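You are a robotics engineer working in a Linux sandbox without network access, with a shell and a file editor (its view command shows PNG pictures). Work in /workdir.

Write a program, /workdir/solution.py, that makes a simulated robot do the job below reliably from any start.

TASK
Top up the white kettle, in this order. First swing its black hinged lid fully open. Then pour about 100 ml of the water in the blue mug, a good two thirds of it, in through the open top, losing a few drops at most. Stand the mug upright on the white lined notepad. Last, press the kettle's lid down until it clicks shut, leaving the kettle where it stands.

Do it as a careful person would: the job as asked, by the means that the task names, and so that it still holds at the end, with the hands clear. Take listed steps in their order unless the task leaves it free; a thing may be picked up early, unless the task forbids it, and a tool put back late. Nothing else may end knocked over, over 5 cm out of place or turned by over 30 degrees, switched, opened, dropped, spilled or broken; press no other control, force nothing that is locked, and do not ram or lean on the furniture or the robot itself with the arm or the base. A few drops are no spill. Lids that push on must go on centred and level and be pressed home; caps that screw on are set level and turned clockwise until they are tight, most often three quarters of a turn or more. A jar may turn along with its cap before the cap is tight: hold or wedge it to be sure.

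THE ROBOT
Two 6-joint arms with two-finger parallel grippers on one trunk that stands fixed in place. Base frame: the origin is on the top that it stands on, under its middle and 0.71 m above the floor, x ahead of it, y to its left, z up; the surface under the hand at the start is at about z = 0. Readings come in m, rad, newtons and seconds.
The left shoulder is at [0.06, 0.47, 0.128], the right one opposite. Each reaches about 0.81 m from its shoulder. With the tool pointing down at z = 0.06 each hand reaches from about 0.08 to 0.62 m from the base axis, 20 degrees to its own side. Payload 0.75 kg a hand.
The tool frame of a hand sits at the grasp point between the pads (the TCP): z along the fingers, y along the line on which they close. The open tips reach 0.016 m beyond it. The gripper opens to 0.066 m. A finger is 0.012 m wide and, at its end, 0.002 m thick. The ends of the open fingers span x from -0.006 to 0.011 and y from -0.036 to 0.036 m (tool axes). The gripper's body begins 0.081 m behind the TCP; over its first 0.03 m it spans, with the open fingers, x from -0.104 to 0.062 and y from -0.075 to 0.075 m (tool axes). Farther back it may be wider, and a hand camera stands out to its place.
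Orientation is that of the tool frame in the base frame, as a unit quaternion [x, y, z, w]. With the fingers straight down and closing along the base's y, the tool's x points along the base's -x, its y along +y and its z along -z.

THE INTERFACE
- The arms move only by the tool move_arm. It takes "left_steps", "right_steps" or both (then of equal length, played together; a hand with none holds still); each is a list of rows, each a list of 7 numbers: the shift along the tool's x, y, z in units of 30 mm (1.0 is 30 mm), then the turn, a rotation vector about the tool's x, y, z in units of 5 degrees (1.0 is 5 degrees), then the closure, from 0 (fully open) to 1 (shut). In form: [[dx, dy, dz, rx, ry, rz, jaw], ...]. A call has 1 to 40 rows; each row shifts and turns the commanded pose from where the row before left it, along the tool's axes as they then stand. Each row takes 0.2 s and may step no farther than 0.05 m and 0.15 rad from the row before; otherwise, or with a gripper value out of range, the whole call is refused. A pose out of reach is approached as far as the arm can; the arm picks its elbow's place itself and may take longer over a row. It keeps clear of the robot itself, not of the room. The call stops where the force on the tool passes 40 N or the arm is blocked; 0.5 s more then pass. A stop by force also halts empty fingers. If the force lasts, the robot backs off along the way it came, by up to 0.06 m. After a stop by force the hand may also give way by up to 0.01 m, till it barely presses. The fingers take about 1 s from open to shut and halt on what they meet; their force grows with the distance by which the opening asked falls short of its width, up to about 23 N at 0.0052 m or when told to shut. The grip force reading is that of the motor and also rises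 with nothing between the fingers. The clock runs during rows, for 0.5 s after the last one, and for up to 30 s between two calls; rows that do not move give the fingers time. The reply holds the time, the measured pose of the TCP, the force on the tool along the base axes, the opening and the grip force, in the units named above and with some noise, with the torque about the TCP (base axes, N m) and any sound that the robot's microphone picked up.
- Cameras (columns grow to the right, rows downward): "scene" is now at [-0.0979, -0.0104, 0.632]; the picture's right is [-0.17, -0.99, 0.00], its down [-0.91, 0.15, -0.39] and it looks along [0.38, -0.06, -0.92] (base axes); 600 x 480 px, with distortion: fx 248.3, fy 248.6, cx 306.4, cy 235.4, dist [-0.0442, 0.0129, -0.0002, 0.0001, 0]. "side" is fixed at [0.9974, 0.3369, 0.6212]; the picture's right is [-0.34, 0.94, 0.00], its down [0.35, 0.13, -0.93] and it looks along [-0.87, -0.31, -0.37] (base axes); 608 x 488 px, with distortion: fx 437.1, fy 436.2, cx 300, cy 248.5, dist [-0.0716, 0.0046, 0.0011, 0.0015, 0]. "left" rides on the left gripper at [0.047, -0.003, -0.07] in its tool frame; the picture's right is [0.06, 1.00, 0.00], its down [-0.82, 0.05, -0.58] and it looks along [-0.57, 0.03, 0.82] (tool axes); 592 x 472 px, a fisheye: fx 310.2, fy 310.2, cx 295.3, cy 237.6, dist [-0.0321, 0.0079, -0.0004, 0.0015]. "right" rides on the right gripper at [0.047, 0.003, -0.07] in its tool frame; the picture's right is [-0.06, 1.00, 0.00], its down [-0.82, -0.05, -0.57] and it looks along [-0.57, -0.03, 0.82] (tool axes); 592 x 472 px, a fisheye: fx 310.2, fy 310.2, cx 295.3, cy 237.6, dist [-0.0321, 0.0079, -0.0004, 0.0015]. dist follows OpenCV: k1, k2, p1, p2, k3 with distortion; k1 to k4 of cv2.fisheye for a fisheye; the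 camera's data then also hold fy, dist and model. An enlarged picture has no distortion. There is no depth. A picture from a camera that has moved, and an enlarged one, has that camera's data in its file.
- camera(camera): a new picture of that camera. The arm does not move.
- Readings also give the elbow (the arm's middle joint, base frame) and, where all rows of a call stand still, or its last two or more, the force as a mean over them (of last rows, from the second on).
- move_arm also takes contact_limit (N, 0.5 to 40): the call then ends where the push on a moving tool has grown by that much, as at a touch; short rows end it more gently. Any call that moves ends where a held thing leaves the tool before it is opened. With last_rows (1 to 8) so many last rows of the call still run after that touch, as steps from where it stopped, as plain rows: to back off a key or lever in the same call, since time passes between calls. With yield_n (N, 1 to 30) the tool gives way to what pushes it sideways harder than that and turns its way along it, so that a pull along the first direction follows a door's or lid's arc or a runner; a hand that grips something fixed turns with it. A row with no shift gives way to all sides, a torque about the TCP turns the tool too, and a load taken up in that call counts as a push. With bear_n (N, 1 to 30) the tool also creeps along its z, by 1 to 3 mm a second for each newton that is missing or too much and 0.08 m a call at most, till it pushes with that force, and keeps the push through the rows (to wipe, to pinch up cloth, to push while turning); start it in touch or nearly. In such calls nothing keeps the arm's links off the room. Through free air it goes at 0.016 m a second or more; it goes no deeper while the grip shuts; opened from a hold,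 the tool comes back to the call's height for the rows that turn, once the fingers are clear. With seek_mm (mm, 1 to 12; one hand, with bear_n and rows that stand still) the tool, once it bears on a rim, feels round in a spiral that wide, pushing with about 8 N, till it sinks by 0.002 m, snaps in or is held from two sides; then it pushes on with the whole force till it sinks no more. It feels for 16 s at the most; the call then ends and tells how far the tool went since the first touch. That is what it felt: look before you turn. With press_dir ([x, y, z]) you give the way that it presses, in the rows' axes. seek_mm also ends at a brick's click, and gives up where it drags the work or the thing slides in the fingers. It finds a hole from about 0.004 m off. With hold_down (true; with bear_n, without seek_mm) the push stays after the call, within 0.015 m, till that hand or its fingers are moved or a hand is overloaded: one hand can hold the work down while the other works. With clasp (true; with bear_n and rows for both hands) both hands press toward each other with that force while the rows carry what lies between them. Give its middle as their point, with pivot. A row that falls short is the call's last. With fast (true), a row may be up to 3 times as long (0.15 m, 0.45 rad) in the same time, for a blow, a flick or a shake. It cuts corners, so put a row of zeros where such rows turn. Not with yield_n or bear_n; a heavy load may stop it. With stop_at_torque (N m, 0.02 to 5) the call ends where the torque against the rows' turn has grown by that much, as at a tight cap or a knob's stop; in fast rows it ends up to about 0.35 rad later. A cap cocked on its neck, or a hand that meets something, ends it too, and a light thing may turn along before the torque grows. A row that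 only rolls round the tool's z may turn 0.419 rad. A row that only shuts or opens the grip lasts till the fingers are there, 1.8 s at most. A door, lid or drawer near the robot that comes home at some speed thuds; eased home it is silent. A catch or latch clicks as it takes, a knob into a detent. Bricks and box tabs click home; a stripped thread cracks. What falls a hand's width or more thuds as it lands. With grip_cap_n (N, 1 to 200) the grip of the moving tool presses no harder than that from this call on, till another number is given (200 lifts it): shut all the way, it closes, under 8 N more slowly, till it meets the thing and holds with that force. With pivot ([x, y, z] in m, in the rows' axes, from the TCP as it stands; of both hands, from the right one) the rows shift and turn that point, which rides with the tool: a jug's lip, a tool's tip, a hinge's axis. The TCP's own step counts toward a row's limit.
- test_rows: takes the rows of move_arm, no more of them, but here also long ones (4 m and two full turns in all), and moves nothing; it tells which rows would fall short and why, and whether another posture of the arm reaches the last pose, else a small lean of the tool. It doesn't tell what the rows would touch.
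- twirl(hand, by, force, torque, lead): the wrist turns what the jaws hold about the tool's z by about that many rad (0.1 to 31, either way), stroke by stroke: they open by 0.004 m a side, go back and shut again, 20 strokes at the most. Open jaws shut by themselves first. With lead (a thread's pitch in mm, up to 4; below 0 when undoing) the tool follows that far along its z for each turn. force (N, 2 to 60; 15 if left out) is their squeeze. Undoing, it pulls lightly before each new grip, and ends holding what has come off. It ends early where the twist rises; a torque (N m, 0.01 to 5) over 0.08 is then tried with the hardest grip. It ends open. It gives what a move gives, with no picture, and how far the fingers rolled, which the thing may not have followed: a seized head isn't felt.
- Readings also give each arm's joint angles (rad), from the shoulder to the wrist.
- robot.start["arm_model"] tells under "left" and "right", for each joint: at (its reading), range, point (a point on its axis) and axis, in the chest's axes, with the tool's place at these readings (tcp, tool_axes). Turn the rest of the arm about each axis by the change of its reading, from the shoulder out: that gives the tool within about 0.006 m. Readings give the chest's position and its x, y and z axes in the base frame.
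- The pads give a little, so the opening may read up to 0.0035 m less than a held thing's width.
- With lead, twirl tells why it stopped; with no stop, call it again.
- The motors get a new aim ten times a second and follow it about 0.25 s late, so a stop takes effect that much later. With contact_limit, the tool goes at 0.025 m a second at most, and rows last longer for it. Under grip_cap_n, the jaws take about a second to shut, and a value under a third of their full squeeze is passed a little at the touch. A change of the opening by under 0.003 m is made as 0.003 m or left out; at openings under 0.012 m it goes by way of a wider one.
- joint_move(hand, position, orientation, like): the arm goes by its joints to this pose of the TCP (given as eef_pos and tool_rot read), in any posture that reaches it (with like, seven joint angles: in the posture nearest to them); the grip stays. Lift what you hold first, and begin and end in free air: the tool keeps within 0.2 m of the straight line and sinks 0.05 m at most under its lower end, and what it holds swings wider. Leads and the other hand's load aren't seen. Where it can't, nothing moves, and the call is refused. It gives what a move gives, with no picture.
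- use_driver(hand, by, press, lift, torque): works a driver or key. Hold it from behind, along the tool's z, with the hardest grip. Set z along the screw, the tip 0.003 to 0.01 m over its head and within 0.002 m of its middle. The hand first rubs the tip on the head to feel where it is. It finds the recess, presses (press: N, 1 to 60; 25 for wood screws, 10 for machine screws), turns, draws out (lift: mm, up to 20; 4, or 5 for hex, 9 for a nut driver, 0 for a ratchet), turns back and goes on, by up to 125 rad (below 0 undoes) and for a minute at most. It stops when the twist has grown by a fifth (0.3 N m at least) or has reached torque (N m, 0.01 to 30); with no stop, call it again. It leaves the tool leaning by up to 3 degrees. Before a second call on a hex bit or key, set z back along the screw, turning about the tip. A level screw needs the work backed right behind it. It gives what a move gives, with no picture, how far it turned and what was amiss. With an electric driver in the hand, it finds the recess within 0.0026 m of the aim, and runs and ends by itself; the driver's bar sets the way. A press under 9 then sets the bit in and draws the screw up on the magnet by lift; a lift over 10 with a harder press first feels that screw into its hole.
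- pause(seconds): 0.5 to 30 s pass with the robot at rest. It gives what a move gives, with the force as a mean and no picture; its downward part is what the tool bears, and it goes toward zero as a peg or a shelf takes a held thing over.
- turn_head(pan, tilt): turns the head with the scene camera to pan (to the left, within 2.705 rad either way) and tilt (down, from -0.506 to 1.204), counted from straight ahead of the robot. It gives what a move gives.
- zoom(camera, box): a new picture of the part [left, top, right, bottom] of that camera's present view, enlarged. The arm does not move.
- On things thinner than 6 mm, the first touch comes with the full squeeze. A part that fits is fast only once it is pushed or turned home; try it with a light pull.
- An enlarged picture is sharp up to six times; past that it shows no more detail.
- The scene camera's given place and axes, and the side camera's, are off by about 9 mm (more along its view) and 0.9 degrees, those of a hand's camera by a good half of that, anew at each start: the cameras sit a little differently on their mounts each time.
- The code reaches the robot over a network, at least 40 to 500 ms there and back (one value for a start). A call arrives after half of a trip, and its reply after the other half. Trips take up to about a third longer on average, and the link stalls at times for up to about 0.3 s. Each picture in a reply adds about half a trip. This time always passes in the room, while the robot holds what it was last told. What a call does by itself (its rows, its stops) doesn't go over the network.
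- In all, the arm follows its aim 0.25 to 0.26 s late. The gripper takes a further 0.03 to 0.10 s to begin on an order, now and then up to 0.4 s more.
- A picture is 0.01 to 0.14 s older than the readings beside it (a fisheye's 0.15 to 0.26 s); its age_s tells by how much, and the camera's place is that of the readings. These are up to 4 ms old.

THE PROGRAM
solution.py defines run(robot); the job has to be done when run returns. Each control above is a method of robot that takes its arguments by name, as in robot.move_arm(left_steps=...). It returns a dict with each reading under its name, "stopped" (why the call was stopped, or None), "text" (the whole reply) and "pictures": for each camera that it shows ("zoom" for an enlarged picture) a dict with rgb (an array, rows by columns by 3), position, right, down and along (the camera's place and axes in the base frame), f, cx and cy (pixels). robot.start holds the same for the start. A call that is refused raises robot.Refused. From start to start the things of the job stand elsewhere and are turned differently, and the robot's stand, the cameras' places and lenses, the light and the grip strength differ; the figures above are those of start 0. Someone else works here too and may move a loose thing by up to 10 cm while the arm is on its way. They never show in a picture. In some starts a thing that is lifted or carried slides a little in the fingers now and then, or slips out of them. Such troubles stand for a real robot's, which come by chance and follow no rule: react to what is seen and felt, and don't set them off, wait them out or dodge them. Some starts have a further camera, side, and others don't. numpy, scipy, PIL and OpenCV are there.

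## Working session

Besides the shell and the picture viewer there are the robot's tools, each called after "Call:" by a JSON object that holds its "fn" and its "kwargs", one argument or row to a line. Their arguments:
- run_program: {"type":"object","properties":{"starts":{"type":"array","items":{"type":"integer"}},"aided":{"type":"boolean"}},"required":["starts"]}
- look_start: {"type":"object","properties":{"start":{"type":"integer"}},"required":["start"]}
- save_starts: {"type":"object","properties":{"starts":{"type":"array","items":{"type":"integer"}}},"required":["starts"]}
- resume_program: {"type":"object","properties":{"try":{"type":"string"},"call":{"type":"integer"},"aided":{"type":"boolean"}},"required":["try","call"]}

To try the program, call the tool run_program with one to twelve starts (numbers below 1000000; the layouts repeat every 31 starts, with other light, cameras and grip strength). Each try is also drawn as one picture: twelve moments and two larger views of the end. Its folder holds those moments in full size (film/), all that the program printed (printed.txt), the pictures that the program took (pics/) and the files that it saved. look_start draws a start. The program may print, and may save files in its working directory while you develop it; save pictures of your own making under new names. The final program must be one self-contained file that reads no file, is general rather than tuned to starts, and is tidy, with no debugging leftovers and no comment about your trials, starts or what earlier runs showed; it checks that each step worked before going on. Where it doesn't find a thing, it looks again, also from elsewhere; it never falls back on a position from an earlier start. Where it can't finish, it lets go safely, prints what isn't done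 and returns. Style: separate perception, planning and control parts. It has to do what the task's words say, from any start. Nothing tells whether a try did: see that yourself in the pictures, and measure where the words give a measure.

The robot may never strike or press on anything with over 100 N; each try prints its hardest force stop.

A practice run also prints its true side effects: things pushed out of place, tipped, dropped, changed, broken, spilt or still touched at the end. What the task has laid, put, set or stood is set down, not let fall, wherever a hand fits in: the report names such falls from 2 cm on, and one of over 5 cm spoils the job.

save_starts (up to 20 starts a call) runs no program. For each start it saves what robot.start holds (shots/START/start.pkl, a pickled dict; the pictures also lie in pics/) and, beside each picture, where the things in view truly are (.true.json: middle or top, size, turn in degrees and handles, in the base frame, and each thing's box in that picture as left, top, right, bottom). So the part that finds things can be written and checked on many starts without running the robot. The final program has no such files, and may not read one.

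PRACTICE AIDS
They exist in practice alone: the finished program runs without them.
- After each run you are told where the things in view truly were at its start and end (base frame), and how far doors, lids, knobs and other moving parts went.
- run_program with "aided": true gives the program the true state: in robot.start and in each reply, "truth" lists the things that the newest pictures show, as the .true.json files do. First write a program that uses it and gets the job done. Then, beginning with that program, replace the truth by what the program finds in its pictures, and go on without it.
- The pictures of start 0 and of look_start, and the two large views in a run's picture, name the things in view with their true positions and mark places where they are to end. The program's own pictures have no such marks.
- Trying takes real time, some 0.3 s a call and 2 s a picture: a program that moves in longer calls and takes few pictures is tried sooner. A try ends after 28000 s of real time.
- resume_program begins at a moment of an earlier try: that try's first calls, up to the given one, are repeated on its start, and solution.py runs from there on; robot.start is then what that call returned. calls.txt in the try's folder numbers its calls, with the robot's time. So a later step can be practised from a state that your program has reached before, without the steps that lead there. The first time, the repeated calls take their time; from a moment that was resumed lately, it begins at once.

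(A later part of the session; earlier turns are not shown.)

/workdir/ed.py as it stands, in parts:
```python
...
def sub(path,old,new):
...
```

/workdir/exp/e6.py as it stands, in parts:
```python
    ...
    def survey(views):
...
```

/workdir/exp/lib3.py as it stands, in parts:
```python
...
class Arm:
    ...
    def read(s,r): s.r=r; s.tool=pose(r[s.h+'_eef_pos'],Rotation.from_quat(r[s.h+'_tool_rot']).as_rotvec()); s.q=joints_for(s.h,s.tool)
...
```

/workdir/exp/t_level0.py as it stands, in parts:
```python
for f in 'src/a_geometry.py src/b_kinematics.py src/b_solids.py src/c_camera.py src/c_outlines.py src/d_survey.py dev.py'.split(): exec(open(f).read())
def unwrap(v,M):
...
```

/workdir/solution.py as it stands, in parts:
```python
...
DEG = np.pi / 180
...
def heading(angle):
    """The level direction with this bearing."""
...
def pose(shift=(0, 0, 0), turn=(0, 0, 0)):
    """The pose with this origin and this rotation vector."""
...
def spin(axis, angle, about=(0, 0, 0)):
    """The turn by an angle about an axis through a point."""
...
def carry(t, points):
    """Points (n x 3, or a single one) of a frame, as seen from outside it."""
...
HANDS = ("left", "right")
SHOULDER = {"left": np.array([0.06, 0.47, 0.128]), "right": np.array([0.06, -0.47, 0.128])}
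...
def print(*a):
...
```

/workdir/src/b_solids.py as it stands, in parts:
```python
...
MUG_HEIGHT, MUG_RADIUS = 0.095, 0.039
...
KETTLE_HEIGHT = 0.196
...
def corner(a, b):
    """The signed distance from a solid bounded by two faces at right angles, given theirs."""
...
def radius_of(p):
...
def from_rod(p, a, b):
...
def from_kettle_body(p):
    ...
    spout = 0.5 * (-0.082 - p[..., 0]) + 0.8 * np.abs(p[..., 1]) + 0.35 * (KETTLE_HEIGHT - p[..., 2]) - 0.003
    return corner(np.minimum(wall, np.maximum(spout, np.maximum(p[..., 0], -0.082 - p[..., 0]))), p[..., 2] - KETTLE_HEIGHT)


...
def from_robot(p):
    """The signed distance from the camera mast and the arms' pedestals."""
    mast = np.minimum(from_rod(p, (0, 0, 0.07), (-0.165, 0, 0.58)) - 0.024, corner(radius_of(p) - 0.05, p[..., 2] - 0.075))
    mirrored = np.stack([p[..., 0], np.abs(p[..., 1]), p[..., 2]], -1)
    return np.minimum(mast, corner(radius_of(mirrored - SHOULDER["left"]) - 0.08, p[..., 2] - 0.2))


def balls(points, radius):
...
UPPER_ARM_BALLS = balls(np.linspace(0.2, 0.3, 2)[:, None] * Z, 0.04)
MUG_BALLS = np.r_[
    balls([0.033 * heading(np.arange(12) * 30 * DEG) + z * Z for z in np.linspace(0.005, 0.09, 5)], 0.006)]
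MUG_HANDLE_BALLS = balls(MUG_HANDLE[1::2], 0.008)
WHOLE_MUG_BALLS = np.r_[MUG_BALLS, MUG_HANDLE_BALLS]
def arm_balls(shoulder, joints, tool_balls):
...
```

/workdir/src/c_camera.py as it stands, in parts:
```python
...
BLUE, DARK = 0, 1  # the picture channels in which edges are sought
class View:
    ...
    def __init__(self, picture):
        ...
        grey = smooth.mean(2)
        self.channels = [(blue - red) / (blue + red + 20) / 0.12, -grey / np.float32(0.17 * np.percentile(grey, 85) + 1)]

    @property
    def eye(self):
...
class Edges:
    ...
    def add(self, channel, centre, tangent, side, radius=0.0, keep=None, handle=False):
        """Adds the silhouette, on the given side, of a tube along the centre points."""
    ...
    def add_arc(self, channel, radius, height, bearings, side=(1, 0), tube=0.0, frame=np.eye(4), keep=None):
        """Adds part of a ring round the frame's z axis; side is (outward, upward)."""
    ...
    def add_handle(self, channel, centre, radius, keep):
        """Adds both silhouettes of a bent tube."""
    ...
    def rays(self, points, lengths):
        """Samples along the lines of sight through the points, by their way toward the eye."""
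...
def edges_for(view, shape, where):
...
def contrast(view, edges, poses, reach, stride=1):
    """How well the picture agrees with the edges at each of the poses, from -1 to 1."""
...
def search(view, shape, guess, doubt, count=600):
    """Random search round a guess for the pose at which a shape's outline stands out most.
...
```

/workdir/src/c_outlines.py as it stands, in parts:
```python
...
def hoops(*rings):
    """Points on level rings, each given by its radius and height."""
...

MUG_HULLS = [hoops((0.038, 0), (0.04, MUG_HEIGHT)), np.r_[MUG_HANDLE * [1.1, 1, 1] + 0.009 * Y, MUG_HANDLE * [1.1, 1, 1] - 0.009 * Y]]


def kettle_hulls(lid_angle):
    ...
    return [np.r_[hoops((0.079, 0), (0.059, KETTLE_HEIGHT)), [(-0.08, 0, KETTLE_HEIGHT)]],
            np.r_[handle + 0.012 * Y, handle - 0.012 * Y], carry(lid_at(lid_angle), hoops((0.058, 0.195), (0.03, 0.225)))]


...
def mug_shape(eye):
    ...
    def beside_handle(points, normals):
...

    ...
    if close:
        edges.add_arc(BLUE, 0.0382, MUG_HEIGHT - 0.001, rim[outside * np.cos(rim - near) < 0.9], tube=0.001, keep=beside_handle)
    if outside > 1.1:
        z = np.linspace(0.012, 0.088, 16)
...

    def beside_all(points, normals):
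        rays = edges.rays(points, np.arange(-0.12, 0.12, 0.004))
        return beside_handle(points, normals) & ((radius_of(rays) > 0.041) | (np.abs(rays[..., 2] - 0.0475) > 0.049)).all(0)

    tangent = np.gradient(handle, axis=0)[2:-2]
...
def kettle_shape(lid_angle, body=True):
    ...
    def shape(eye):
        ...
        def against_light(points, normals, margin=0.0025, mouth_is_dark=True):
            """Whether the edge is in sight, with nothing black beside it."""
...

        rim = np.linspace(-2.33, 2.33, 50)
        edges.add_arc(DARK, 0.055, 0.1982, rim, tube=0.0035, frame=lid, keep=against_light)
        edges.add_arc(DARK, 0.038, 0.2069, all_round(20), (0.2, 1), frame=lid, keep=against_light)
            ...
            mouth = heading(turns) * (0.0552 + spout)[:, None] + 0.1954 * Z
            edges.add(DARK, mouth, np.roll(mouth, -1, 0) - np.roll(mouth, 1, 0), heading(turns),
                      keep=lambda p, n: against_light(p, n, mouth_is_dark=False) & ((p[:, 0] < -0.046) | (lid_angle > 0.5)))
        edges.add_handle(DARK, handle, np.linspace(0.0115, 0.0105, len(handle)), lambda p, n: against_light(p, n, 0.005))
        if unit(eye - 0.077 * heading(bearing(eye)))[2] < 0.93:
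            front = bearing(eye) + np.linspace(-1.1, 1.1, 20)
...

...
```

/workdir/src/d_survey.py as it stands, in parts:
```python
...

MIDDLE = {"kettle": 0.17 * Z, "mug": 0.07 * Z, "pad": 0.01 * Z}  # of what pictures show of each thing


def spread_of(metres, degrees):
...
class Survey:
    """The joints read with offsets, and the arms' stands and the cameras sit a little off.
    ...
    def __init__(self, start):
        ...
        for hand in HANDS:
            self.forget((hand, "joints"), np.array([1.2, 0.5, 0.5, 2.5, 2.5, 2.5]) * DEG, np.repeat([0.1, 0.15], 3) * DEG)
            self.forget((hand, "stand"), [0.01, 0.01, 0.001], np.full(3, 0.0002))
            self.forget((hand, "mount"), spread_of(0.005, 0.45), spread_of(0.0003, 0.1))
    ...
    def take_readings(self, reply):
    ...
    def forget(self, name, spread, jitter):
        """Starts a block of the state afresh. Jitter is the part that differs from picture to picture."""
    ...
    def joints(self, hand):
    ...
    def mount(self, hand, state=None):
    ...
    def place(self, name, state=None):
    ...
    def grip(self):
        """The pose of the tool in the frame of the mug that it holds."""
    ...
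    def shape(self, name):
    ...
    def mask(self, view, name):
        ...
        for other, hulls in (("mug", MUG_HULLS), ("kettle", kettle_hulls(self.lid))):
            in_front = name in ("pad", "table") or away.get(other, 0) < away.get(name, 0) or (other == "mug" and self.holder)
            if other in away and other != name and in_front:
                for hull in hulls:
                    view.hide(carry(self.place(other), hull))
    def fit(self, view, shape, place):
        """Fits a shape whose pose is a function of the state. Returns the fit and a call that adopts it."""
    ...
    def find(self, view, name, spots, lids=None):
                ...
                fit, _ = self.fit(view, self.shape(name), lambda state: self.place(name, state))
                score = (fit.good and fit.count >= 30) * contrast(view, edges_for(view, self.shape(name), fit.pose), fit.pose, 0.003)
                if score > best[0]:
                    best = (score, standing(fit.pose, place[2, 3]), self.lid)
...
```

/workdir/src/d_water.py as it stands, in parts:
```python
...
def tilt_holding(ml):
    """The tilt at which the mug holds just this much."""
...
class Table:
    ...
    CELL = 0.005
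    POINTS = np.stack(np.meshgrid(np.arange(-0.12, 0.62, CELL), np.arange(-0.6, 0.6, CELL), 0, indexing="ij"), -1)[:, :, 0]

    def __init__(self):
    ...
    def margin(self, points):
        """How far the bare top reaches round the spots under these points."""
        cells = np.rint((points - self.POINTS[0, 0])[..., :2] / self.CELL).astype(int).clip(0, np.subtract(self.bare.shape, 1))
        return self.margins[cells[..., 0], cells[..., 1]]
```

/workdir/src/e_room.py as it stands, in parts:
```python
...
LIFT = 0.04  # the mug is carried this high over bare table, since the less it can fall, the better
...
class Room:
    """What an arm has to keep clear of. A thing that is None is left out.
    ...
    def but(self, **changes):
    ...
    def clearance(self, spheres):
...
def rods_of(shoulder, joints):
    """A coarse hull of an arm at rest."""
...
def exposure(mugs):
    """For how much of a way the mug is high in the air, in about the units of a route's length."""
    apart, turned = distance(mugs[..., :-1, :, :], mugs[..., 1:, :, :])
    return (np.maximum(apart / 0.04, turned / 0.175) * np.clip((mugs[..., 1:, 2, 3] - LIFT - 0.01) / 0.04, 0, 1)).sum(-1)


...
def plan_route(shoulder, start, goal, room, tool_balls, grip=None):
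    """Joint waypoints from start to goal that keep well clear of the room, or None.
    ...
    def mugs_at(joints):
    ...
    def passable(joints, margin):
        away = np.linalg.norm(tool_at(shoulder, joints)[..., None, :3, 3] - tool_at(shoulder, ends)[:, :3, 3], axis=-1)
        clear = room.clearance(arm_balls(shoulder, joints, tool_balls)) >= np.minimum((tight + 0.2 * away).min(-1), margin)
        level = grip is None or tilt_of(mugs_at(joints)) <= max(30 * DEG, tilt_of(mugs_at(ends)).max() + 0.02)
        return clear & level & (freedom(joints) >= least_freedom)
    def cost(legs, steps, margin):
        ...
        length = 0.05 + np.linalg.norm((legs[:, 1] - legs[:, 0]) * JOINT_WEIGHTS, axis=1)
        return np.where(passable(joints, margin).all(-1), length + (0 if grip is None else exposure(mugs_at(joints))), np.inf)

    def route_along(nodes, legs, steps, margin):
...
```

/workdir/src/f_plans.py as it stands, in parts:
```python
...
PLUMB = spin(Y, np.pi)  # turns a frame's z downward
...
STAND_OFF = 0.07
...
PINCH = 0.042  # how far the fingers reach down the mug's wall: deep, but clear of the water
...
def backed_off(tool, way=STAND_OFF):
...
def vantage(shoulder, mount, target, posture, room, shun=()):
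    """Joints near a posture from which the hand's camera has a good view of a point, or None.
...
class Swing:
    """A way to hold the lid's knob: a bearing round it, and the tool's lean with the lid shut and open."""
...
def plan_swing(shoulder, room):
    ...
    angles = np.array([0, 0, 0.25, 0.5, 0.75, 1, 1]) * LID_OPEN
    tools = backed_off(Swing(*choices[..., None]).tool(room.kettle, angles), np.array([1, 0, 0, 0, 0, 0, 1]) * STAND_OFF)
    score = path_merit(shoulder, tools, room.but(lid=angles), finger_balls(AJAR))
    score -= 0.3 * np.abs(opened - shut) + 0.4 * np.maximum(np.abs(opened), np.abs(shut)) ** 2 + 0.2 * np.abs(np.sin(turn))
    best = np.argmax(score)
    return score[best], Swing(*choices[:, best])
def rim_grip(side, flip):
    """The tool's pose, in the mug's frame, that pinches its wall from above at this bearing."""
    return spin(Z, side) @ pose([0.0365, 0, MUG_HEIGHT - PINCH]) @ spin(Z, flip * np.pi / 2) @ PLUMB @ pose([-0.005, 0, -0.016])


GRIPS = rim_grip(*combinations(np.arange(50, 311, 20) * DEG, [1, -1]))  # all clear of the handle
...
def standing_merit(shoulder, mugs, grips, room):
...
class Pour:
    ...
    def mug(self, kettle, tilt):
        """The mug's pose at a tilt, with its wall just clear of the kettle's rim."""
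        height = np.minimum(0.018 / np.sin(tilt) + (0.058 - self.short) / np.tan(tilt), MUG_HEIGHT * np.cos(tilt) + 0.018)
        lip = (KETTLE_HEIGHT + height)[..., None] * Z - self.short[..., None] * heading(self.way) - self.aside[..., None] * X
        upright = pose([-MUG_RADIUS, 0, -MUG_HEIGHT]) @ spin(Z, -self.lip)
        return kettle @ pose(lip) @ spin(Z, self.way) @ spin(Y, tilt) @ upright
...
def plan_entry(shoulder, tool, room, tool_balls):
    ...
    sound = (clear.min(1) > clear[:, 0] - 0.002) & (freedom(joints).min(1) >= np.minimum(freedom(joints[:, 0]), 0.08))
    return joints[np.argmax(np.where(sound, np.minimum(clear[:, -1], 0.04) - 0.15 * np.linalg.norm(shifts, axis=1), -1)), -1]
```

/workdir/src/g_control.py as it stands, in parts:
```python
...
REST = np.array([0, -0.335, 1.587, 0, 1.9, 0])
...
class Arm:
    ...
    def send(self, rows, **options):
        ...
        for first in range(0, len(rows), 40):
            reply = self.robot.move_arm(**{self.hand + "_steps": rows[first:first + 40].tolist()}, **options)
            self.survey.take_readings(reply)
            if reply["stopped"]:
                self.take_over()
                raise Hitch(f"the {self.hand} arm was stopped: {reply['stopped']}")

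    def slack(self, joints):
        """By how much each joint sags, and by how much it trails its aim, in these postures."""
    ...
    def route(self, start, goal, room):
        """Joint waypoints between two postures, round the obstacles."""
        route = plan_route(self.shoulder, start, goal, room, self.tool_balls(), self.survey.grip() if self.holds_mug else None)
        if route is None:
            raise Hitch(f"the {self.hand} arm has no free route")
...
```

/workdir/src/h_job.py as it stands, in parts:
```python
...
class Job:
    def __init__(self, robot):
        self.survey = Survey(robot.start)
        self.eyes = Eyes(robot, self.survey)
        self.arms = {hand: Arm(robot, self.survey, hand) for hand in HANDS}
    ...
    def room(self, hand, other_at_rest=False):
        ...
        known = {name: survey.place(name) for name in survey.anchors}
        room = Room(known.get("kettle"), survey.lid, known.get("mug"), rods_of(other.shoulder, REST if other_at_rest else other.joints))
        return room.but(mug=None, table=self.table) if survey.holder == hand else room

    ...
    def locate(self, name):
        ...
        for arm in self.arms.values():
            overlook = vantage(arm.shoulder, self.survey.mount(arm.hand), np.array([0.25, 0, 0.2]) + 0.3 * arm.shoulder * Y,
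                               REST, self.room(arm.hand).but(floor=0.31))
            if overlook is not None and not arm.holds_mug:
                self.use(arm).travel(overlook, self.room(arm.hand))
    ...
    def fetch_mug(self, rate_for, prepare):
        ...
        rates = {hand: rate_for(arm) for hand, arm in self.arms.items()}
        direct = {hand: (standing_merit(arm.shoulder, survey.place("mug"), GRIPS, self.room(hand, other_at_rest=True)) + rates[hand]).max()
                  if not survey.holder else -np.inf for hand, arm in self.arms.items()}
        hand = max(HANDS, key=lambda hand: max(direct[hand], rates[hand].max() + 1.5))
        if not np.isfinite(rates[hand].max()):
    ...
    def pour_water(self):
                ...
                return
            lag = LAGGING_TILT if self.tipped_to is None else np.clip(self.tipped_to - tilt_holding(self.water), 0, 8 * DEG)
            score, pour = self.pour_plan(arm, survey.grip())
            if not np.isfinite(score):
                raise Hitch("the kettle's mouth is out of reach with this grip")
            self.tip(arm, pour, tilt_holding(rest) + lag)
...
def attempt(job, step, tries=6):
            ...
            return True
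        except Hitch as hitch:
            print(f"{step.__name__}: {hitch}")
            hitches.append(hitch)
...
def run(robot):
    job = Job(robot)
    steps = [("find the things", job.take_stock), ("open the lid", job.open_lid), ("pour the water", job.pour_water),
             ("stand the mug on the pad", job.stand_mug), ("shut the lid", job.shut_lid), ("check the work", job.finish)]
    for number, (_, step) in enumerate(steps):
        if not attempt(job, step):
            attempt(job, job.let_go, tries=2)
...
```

```bash
cd /workdir && rm -rf src_bak_024 && cp -r src src_bak_024 && python - <<'E'
from ed import *
p='src/b_solids.py'
sub(p,'''    return corner(np.minimum(wall, np.maximum(spout, np.maximum(p[..., 0], -0.082 - p[..., 0]))), p[..., 2] - KETTLE_HEIGHT)
''','''    spout = np.maximum(spout, np.maximum(p[..., 0], -0.082 - p[..., 0]))
    return corner(np.minimum(wall, spout), p[..., 2] - KETTLE_HEIGHT)
''')
sub(p,'''    mast = np.minimum(from_rod(p, (0, 0, 0.07), (-0.165, 0, 0.58)) - 0.024, corner(radius_of(p) - 0.05, p[..., 2] - 0.075))
''','''    foot = corner(radius_of(p) - 0.05, p[..., 2] - 0.075)
    mast = np.minimum(from_rod(p, (0, 0, 0.07), (-0.165, 0, 0.58)) - 0.024, foot)
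''')
sub(p,'''    mirrored = np.stack([p[..., 0], np.abs(p[..., 1]), p[..., 2]], -1)
    return np.minimum(mast, corner(radius_of(mirrored - SHOULDER''','''    folded = np.stack([p[..., 0], np.abs(p[..., 1]), p[..., 2]], -1)
    return np.minimum(mast, corner(radius_of(folded - SHOULDER''')
sub(p,'''MUG_BALLS = np.r_[
    balls([0.033 * heading(np.arange(12) * 30 * DEG) + z * Z for z in np.linspace(0.005, 0.09, 5)], 0.006)]
''','''MUG_BALLS = balls([0.033 * heading(np.arange(12) * 30 * DEG) + z * Z for z in np.linspace(0.005, 0.09, 5)], 0.006)
''')
p='src/c_camera.py'
sub(p,'''        self.channels = [(blue - red) / (blue + red + 20) / 0.12, -grey / np.float32(0.17 * np.percentile(grey, 85) + 1)]
''','''        self.channels = [(blue - red) / (blue + red + 20) / 0.12,
                         -grey / np.float32(0.17 * np.percentile(grey, 85) + 1)]
''')
p='src/c_outlines.py'
sub(p,'''MUG_HULLS = [hoops((0.038, 0), (0.04, MUG_HEIGHT)), np.r_[''','''MUG_HULLS = [hoops((0.038, 0), (0.04, MUG_HEIGHT)),
             np.r_[''')
sub(p,'''handle - 0.012 * Y], carry(lid_at''','''handle - 0.012 * Y],
            carry(lid_at''')
sub(p,'''        edges.add_arc(BLUE, 0.0382, MUG_HEIGHT - 0.001, rim[outside * np.cos(rim - near) < 0.9], tube=0.001, keep=beside_handle)
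''','''        far_rim = rim[outside * np.cos(rim - near) < 0.9]
        edges.add_arc(BLUE, 0.0382, MUG_HEIGHT - 0.001, far_rim, tube=0.001, keep=beside_handle)
''')
sub(p,'''        return beside_handle(points, normals) & ((radius_of(rays) > 0.041) | (np.abs(rays[..., 2] - 0.0475) > 0.049)).all(0)
''','''        beside_body = (radius_of(rays) > 0.041) | (np.abs(rays[..., 2] - 0.0475) > 0.049)
        return beside_handle(points, normals) & beside_body.all(0)
''')
sub(p,'''            edges.add(DARK, mouth, np.roll(mouth, -1, 0) - np.roll(mouth, 1, 0), heading(turns),
                      keep=lambda p, n: against_light(p, n, mouth_is_dark=False) & ((p[:, 0] < -0.046) | (lid_angle > 0.5)))
        edges.add_handle(DARK, handle, np.linspace(0.0115, 0.0105, len(handle)), lambda p, n: against_light(p, n, 0.005))
''','''            edges.add(DARK, mouth, np.roll(mouth, -1, 0) - np.roll(mouth, 1, 0), heading(turns), keep=uncovered)
        girth = np.linspace(0.0115, 0.0105, len(handle))
        edges.add_handle(DARK, handle, girth, lambda points, normals: against_light(points, normals, 0.005))
''')
sub(p,'''        rim = np.linspace(-2.33, 2.33, 50)
''','''        def uncovered(points, normals):
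            """Whether the mouth's edge shows: all round if the lid is up, else at the spout."""
            return against_light(points, normals, mouth_is_dark=False) & ((points[:, 0] < -0.046) | (lid_angle > 0.5))

        rim = np.linspace(-2.33, 2.33, 50)
''')
p='src/d_survey.py'
sub(p,'''            self.forget((hand, "joints"), np.array([1.2, 0.5, 0.5, 2.5, 2.5, 2.5]) * DEG, np.repeat([0.1, 0.15], 3) * DEG)
''','''            self.forget((hand, "joints"), JOINT_OFFSETS, np.repeat([0.1, 0.15], 3) * DEG)
''')
sub(p,'''  # of what pictures show of each thing
''','''  # of what pictures show of each thing
JOINT_OFFSETS = np.array([1.2, 0.5, 0.5, 2.5, 2.5, 2.5]) * DEG  # by about this much the joints may read wrong
''')
sub(p,'''            in_front = name in ("pad", "table") or away.get(other, 0) < away.get(name, 0) or (other == "mug" and self.holder)
            if other in away and other != name and in_front:
''','''            nearer = away.get(other, 0) < away.get(name, 0) or (other == "mug" and self.holder)
            if other in away and other != name and (nearer or name in ("pad", "table")):
''')
sub(p,'''                score = (fit.good and fit.count >= 30) * contrast(view, edges_for(view, self.shape(name), fit.pose), fit.pose, 0.003)
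''','''                edges = edges_for(view, self.shape(name), fit.pose)
                score = (fit.good and fit.count >= 30) * contrast(view, edges, fit.pose, 0.003)
''')
p='src/d_water.py'
sub(p,'''    POINTS = np.stack(np.meshgrid(np.arange(-0.12, 0.62, CELL), np.arange(-0.6, 0.6, CELL), 0, indexing="ij"), -1)[:, :, 0]
''','''    POINTS = np.arange(-0.12, 0.62, CELL)[:, None, None] * X + np.arange(-0.6, 0.6, CELL)[:, None] * Y
''')
sub(p,'''        cells = np.rint((points - self.POINTS[0, 0])[..., :2] / self.CELL).astype(int).clip(0, np.subtract(self.bare.shape, 1))
''','''        cells = np.rint((points - self.POINTS[0, 0])[..., :2] / self.CELL).astype(int)
        cells = cells.clip(0, np.subtract(self.bare.shape, 1))
''')
p='src/e_room.py'
sub(p,'''    return (np.maximum(apart / 0.04, turned / 0.175) * np.clip((mugs[..., 1:, 2, 3] - LIFT - 0.01) / 0.04, 0, 1)).sum(-1)
''','''    high = np.clip((mugs[..., 1:, 2, 3] - LIFT - 0.01) / 0.04, 0, 1)
    return (np.maximum(apart / 0.04, turned / 0.175) * high).sum(-1)
''')
sub(p,'''        clear = room.clearance(arm_balls(shoulder, joints, tool_balls)) >= np.minimum((tight + 0.2 * away).min(-1), margin)
''','''        needed = np.minimum((tight + 0.2 * away).min(-1), margin)
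        clear = room.clearance(arm_balls(shoulder, joints, tool_balls)) >= needed
''')
sub(p,'''        return np.where(passable(joints, margin).all(-1), length + (0 if grip is None else exposure(mugs_at(joints))), np.inf)
''','''        length += 0 if grip is None else exposure(mugs_at(joints))
        return np.where(passable(joints, margin).all(-1), length, np.inf)
''')
p='src/f_plans.py'
sub(p,'''    tools = backed_off(Swing(*choices[..., None]).tool(room.kettle, angles), np.array([1, 0, 0, 0, 0, 0, 1]) * STAND_OFF)
''','''    stand_offs = np.array([1, 0, 0, 0, 0, 0, 1]) * STAND_OFF
    tools = backed_off(Swing(*choices[..., None]).tool(room.kettle, angles), stand_offs)
''')
sub(p,'''    score -= 0.3 * np.abs(opened - shut) + 0.4 * np.maximum(np.abs(opened), np.abs(shut)) ** 2 + 0.2 * np.abs(np.sin(turn))
''','''    steepest = np.maximum(np.abs(opened), np.abs(shut))
    score -= 0.3 * np.abs(opened - shut) + 0.4 * steepest**2 + 0.2 * np.abs(np.sin(turn))
''')
sub(p,'''    return spin(Z, side) @ pose([0.0365, 0, MUG_HEIGHT - PINCH]) @ spin(Z, flip * np.pi / 2) @ PLUMB @ pose([-0.005, 0, -0.016])
''','''    tips = spin(Z, side) @ pose([0.0365, 0, MUG_HEIGHT - PINCH])
    return tips @ spin(Z, flip * np.pi / 2) @ PLUMB @ pose([-0.005, 0, -0.016])
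''')
sub(p,'''        height = np.minimum(0.018 / np.sin(tilt) + (0.058 - self.short) / np.tan(tilt), MUG_HEIGHT * np.cos(tilt) + 0.018)
        lip = (KETTLE_HEIGHT + height)[..., None] * Z - self.short[..., None] * heading(self.way) - self.aside[..., None] * X
''','''        over_rim = 0.018 / np.sin(tilt) + (0.058 - self.short) / np.tan(tilt)
        height = KETTLE_HEIGHT + np.minimum(over_rim, MUG_HEIGHT * np.cos(tilt) + 0.018)
        lip = height[..., None] * Z - self.short[..., None] * heading(self.way) - self.aside[..., None] * X
''')
sub(p,'''    return joints[np.argmax(np.where(sound, np.minimum(clear[:, -1], 0.04) - 0.15 * np.linalg.norm(shifts, axis=1), -1)), -1]
''','''    score = np.minimum(clear[:, -1], 0.04) - 0.15 * np.linalg.norm(shifts, axis=1)
    return joints[np.argmax(np.where(sound, score, -1)), -1]
''')
p='src/g_control.py'
sub(p,'''        route = plan_route(self.shoulder, start, goal, room, self.tool_balls(), self.survey.grip() if self.holds_mug else None)
''','''        grip = self.survey.grip() if self.holds_mug else None
        route = plan_route(self.shoulder, start, goal, room, self.tool_balls(), grip)
''')
sub(p,'''            reply = self.robot.move_arm(**{self.hand + "_steps": rows[first:first + 40].tolist()}, **options)
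            self.survey.take_readings(reply)
''','''            try:
                reply = self.robot.move_arm(**{self.hand + "_steps": rows[first:first + 40].tolist()}, **options)
            except self.robot.Refused:
                self.take_over()
                raise
            self.survey.take_readings(reply)
''')
p='src/h_job.py'
sub(p,'''        room = Room(known.get("kettle"), survey.lid, known.get("mug"), rods_of(other.shoulder, REST if other_at_rest else other.joints))
''','''        rods = rods_of(other.shoulder, REST if other_at_rest else other.joints)
        room = Room(known.get("kettle"), survey.lid, known.get("mug"), rods)
''')
sub(p,'''            overlook = vantage(arm.shoulder, self.survey.mount(arm.hand), np.array([0.25, 0, 0.2]) + 0.3 * arm.shoulder * Y,
                               REST, self.room(arm.hand).but(floor=0.31))
''','''            target, room = np.array([0.25, 0, 0.2]) + 0.3 * arm.shoulder * Y, self.room(arm.hand).but(floor=0.31)
            overlook = vantage(arm.shoulder, self.survey.mount(arm.hand), target, REST, room)
''')
sub(p,'''        direct = {hand: (standing_merit(arm.shoulder, survey.place("mug"), GRIPS, self.room(hand, other_at_rest=True)) + rates[hand]).max()
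                  if not survey.holder else -np.inf for hand, arm in self.arms.items()}
''','''
        def without_passing(hand):
            room = self.room(hand, other_at_rest=True)
            return (standing_merit(self.arms[hand].shoulder, survey.place("mug"), GRIPS, room) + rates[hand]).max()

        direct = {hand: -np.inf if survey.holder else without_passing(hand) for hand in HANDS}
''')
sub(p,'''            lag = LAGGING_TILT if self.tipped_to is None else np.clip(self.tipped_to - tilt_holding(self.water), 0, 8 * DEG)
''','''            lag = LAGGING_TILT
            if self.tipped_to is not None:
                lag = np.clip(self.tipped_to - tilt_holding(self.water), 0, 8 * DEG)
''')
sub(p,'''    steps = [("find the things", job.take_stock), ("open the lid", job.open_lid), ("pour the water", job.pour_water),
             ("stand the mug on the pad", job.stand_mug), ("shut the lid", job.shut_lid), ("check the work", job.finish)]
''','''    steps = [("find the things", job.take_stock), ("open the lid", job.open_lid),
             ("pour the water", job.pour_water), ("stand the mug on the pad", job.stand_mug),
             ("shut the lid", job.shut_lid), ("check the work", job.finish)]
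''')
sub(p,'''        self.survey = Survey(robot.start)
''','''        self.mishaps = (Hitch, robot.Refused, np.linalg.LinAlgError)
        self.survey = Survey(robot.start)
''')
sub(p,'''        except Hitch as hitch:
''','''        except job.mishaps as hitch:
''')
E
cat > src/0_head.py <<'E'
"""Tops up the kettle: opens its lid, pours 100 ml from the mug, stands the mug on the notepad and shuts the lid.

The things are found by fitting their outlines to pictures; the same fits show up the errors of the arms and
cameras. The lid is swung by its knob. The mug is pinched by its wall, and is tipped as far as its measured fill asks.
"""
E
./build.sh && awk 'length>120 {print FILENAME":"FNR": "$0}' solution.py; python - <<'E'
import ast,re
s=open('/workdir/solution.py').read(); t=ast.parse(s)
names=[]
for n in ast.walk(t):
    if isinstance(n,(ast.FunctionDef,ast.ClassDef)): names.append(n.name)
for n in t.body:
    if isinstance(n,ast.Assign):
        for x in ast.walk(n.targets[0]):
            if isinstance(x,ast.Name): names.append(x.id)
    if isinstance(n,(ast.Import,ast.ImportFrom)):
        names+= [a.asname or a.name for a in n.names]
print('used once:',[n for n in set(names) if len(re.findall(r'\b'+n+r'\b',s))<2])
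print([l for l in s.splitlines() if re.search(r'truth|open\(|pickle|imwrite|sleep|\btry [0-9]|start [0-9]',l)])
E
cat exp/offline.py | head -40
```

```text
1943 solution.py
used once: ['run']
['    doubt is the covariance of the step from the guess to the truth."""']
"""The job's planning against an ideal robot and perfect sight."""
exec(open('load.py').read())
import sys
class FakeSurvey(Survey):
    def __init__(s,K,M,P):
        s.slots,s.anchors={},{}; s.state,s.jitter,s.doubt=np.zeros(0),np.zeros(0),np.zeros((0,0))
        s.read={h:REST.copy() for h in HANDS}; s.gap={h:OPEN for h in HANDS}; s.holder,s.lid,s.clicked=None,0.0,False; s.mounts={}
        for h,y in zip(HANDS,(-1,1)):
            for k,n in (('joints',6),('stand',3),('mount',6)): s.forget((h,k),np.full(n,1e-3),np.full(n,1e-3))
            ax=np.stack([unit(np.array([-0.06*y,1,0])),unit(np.array([-0.82,-0.05*y,-0.575])),unit(np.array([-0.57,-0.03*y,0.82]))],1)
            s.mounts[h]=pose([0.047,0.003*y,-0.07],Rotation.from_matrix(ax).as_rotvec())
        for n,p in (('kettle',K),('mug',M),('pad',P)): s.put(n,p,on_table(0.001,1))
    def observe(s,*a): return True
    def find(s,*a): return True
    def mask(s,*a): pass
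class FakeArm(Arm):
    def move(s,way,pace,touching=False):
        J=between(np.r_[[s.joints],np.reshape(way,(-1,6))],20); T=tool_at(s.shoulder,J); JOB.rows+=len(paced(T,pace))+3
        if s.holds_mug:
            h=(paced(T,pace)@inverse(s.survey.grip()))[:,2,3]; JOB.high+=0.2*(h>0.06).sum(); JOB.low+=0.2*(h<=0.06).sum()
        JOB.free=min(JOB.free,freedom(J).min())
        if pace in (BRISK,CARRYING): JOB.vias=max(JOB.vias,len(np.reshape(way,(-1,6)))-1)
        if s.holds_mug and touching and (T[-1]@inverse(s.survey.grip()))[2,3]<0.0: return
        s.survey.read[s.hand]=J[-1]
        if touching and not s.holds_mug and s.survey.lid==0 and JOB.poured: s.survey.clicked=True
    def send(s,*a,**k): pass
    def set_fingers(s,gap,force=200):
        s.gap=gap; s.survey.gap[s.hand]=gap or (0.023 if force==12 else 0.005); return s.survey.gap[s.hand]
class FakeEyes:
    def look(s,*a): return None
    close_up=aim_head=look
class FakeJob(Job):
    def __init__(s,K,M,P):
        global JOB; JOB=s; s.rows=0; s.free=9; s.vias=0; s.poured=False; s.picks=0; s.note=''
        s.survey=FakeSurvey(K,M,P); s.eyes=FakeEyes(); s.arms={h:FakeArm(None,s.survey,h) for h in HANDS}
        s.vantages={h:[] for h in HANDS}; s.ways_out={}; s.water_at_first=s.water=s.tipped_to=None; s.table=Table(); s.missed=set(); s.high=0; s.low=0
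    def map_table(s):
        t=s.table; P=t.POINTS; K=s.survey.place('kettle'); eye=np.array([-0.098,-0.01,0.632])
        b=~((P[...,1]>0.22)&(P[...,0]>0.2)|(P[...,1]<-0.44)|(radius_of(P-[0.45,-0.17,0])<0.05)|(radius_of(P-[0.38,-0.33,0])<0.02)|(from_robot(P+0.01*Z)<0.005)|(radius_of(P-SHOULDER['right'])<0.11))
        for z in np.linspace(0,0.2,6):
```

```bash
cd /workdir && cat load.py; export OMP_NUM_THREADS=1; (timeout 550 python exp/offline.py 0 > /tmp/o0.txt 2>&1 &) ; timeout 550 python exp/offline.py 1 > /tmp/o1.txt 2>&1; sleep 5; cut -c1-150 /tmp/o0.txt /tmp/o1.txt
```

```text
import glob as _g
for _f in sorted(_g.glob('/workdir/src/*.py'))+['/workdir/dev.py']: exec(compile(open(_f).read(),_f,'exec'))
0 ok picks 1 t115 high 16 low 10 free 0.26 vias 1 cpu 9  lidl(330,20,20) pourr3.4 lidl(330,20,20)
2 ok picks 3 t203 high 28 low 34 free 0.11 vias 5 cpu 12  lidr(180,-40,-10) pourl3.1 lidr(180,-40,-10)
5 ok picks 3 t194 high 26 low 31 free 0.09 vias 4 cpu 12  lidl(150,-30,-30) pourl3.0 lidl(150,-30,-30)
7 ok picks 1 t131 high 16 low 19 free 0.26 vias 1 cpu 9  lidl(210,-30,-30) pourr3.2 lidl(210,-30,-30)
10 ok picks 1 t114 high 24 low 7 free 0.19 vias 3 cpu 11  lidr(180,0,0) pourr3.5 lidr(180,0,0)
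12 ok picks 1 t119 high 23 low 10 free 0.22 vias 2 cpu 8  lidl(75,30,30) pourr3.4 lidl(75,30,30)
14 ok picks 3 t197 high 31 low 29 free 0.11 vias 4 cpu 15  lidl(315,20,20) pourl3.4 lidl(315,20,20)
16 ok picks 3 t189 high 28 low 31 free 0.07 vias 5 cpu 9  lidl(45,-50,-50) pourl3.4 lidl(45,-50,-50)
18 ok picks 1 t121 high 16 low 14 free 0.00 vias 3 cpu 9  lidl(180,-40,-10) pourr3.2 lidl(180,-40,-10)
20 ok picks 1 t123 high 17 low 14 free 0.28 vias 2 cpu 6  lidl(210,-30,-30) pourr3.2 lidl(210,-30,-30)
22 ok picks 1 t121 high 18 low 12 free 0.18 vias 3 cpu 11  lidl(30,20,20) pourr3.4 lidl(30,20,20)
24 ok picks 1 t131 high 17 low 16 free 0.23 vias 2 cpu 7  lidl(180,-10,-10) pourr3.2 lidl(180,-10,-10)
1 ok picks 3 t189 high 29 low 31 free 0.13 vias 3 cpu 15  lidr(30,40,20) pourl3.4 lidr(165,-30,20)
4 ok picks 1 t116 high 22 low 10 free 0.14 vias 3 cpu 8  lidr(315,20,20) pourr3.5 lidr(315,20,20)
6 ok picks 1 t121 high 15 low 19 free 0.15 vias 2 cpu 4  lidl(255,-40,-40) pourr2.6 lidl(255,-40,-40)
9 ok picks 3 t181 high 20 low 29 free 0.12 vias 4 cpu 10  lidr(150,-50,-30) pourl2.9 lidr(150,-50,-30)
11 ok picks 1 t109 high 18 low 9 free 0.28 vias 2 cpu 8  lidl(330,30,20) pourr3.4 lidl(330,30,20)
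13 ok picks 1 t107 high 20 low 12 free 0.17 vias 3 cpu 7  lidr(285,40,40) pourr3.1 lidr(285,40,40)
15 ok picks 2 t145 high 15 low 20 free 0.11 vias 1 cpu 11  lidr(90,-50,-60) pourl3.4 lidr(90,-50,-60)
17 ok picks 1 t125 high 18 low 12 free 0.13 vias 2 cpu 6  lidl(135,40,40) pourr2.6 lidl(135,40,40)
19 ok picks 3 t183 high 24 low 29 free 0.01 vias 4 cpu 10  lidl(75,-50,-50) pourl3.4 lidl(75,-50,-50)
21 ok picks 3 t169 high 16 low 26 free 0.10 vias 1 cpu 11  lidl(285,-80,-90) pourl3.4 lidl(285,-80,-90)
23 ok picks 1 t104 high 18 low 11 free 0.12 vias 4 cpu 8  lidr(285,40,40) pourr3.0 lidr(285,40,40)
25 ok picks 1 t121 high 17 low 10 free 0.30 vias 2 cpu 8  lidl(45,30,20) pourr3.4 lidl(45,30,20)
27 ok picks 1 t118 high 25 low 11 free 0.09 vias 5 cpu 10  lidr(210,-20,-20) pourr3.2 lidr(210,-20,-20)
30 ok picks 1 t127 high 20 low 12 free 0.10 vias 3 cpu 9  lidl(150,-30,-30) pourr3.2 lidl(150,-30,-30)
```

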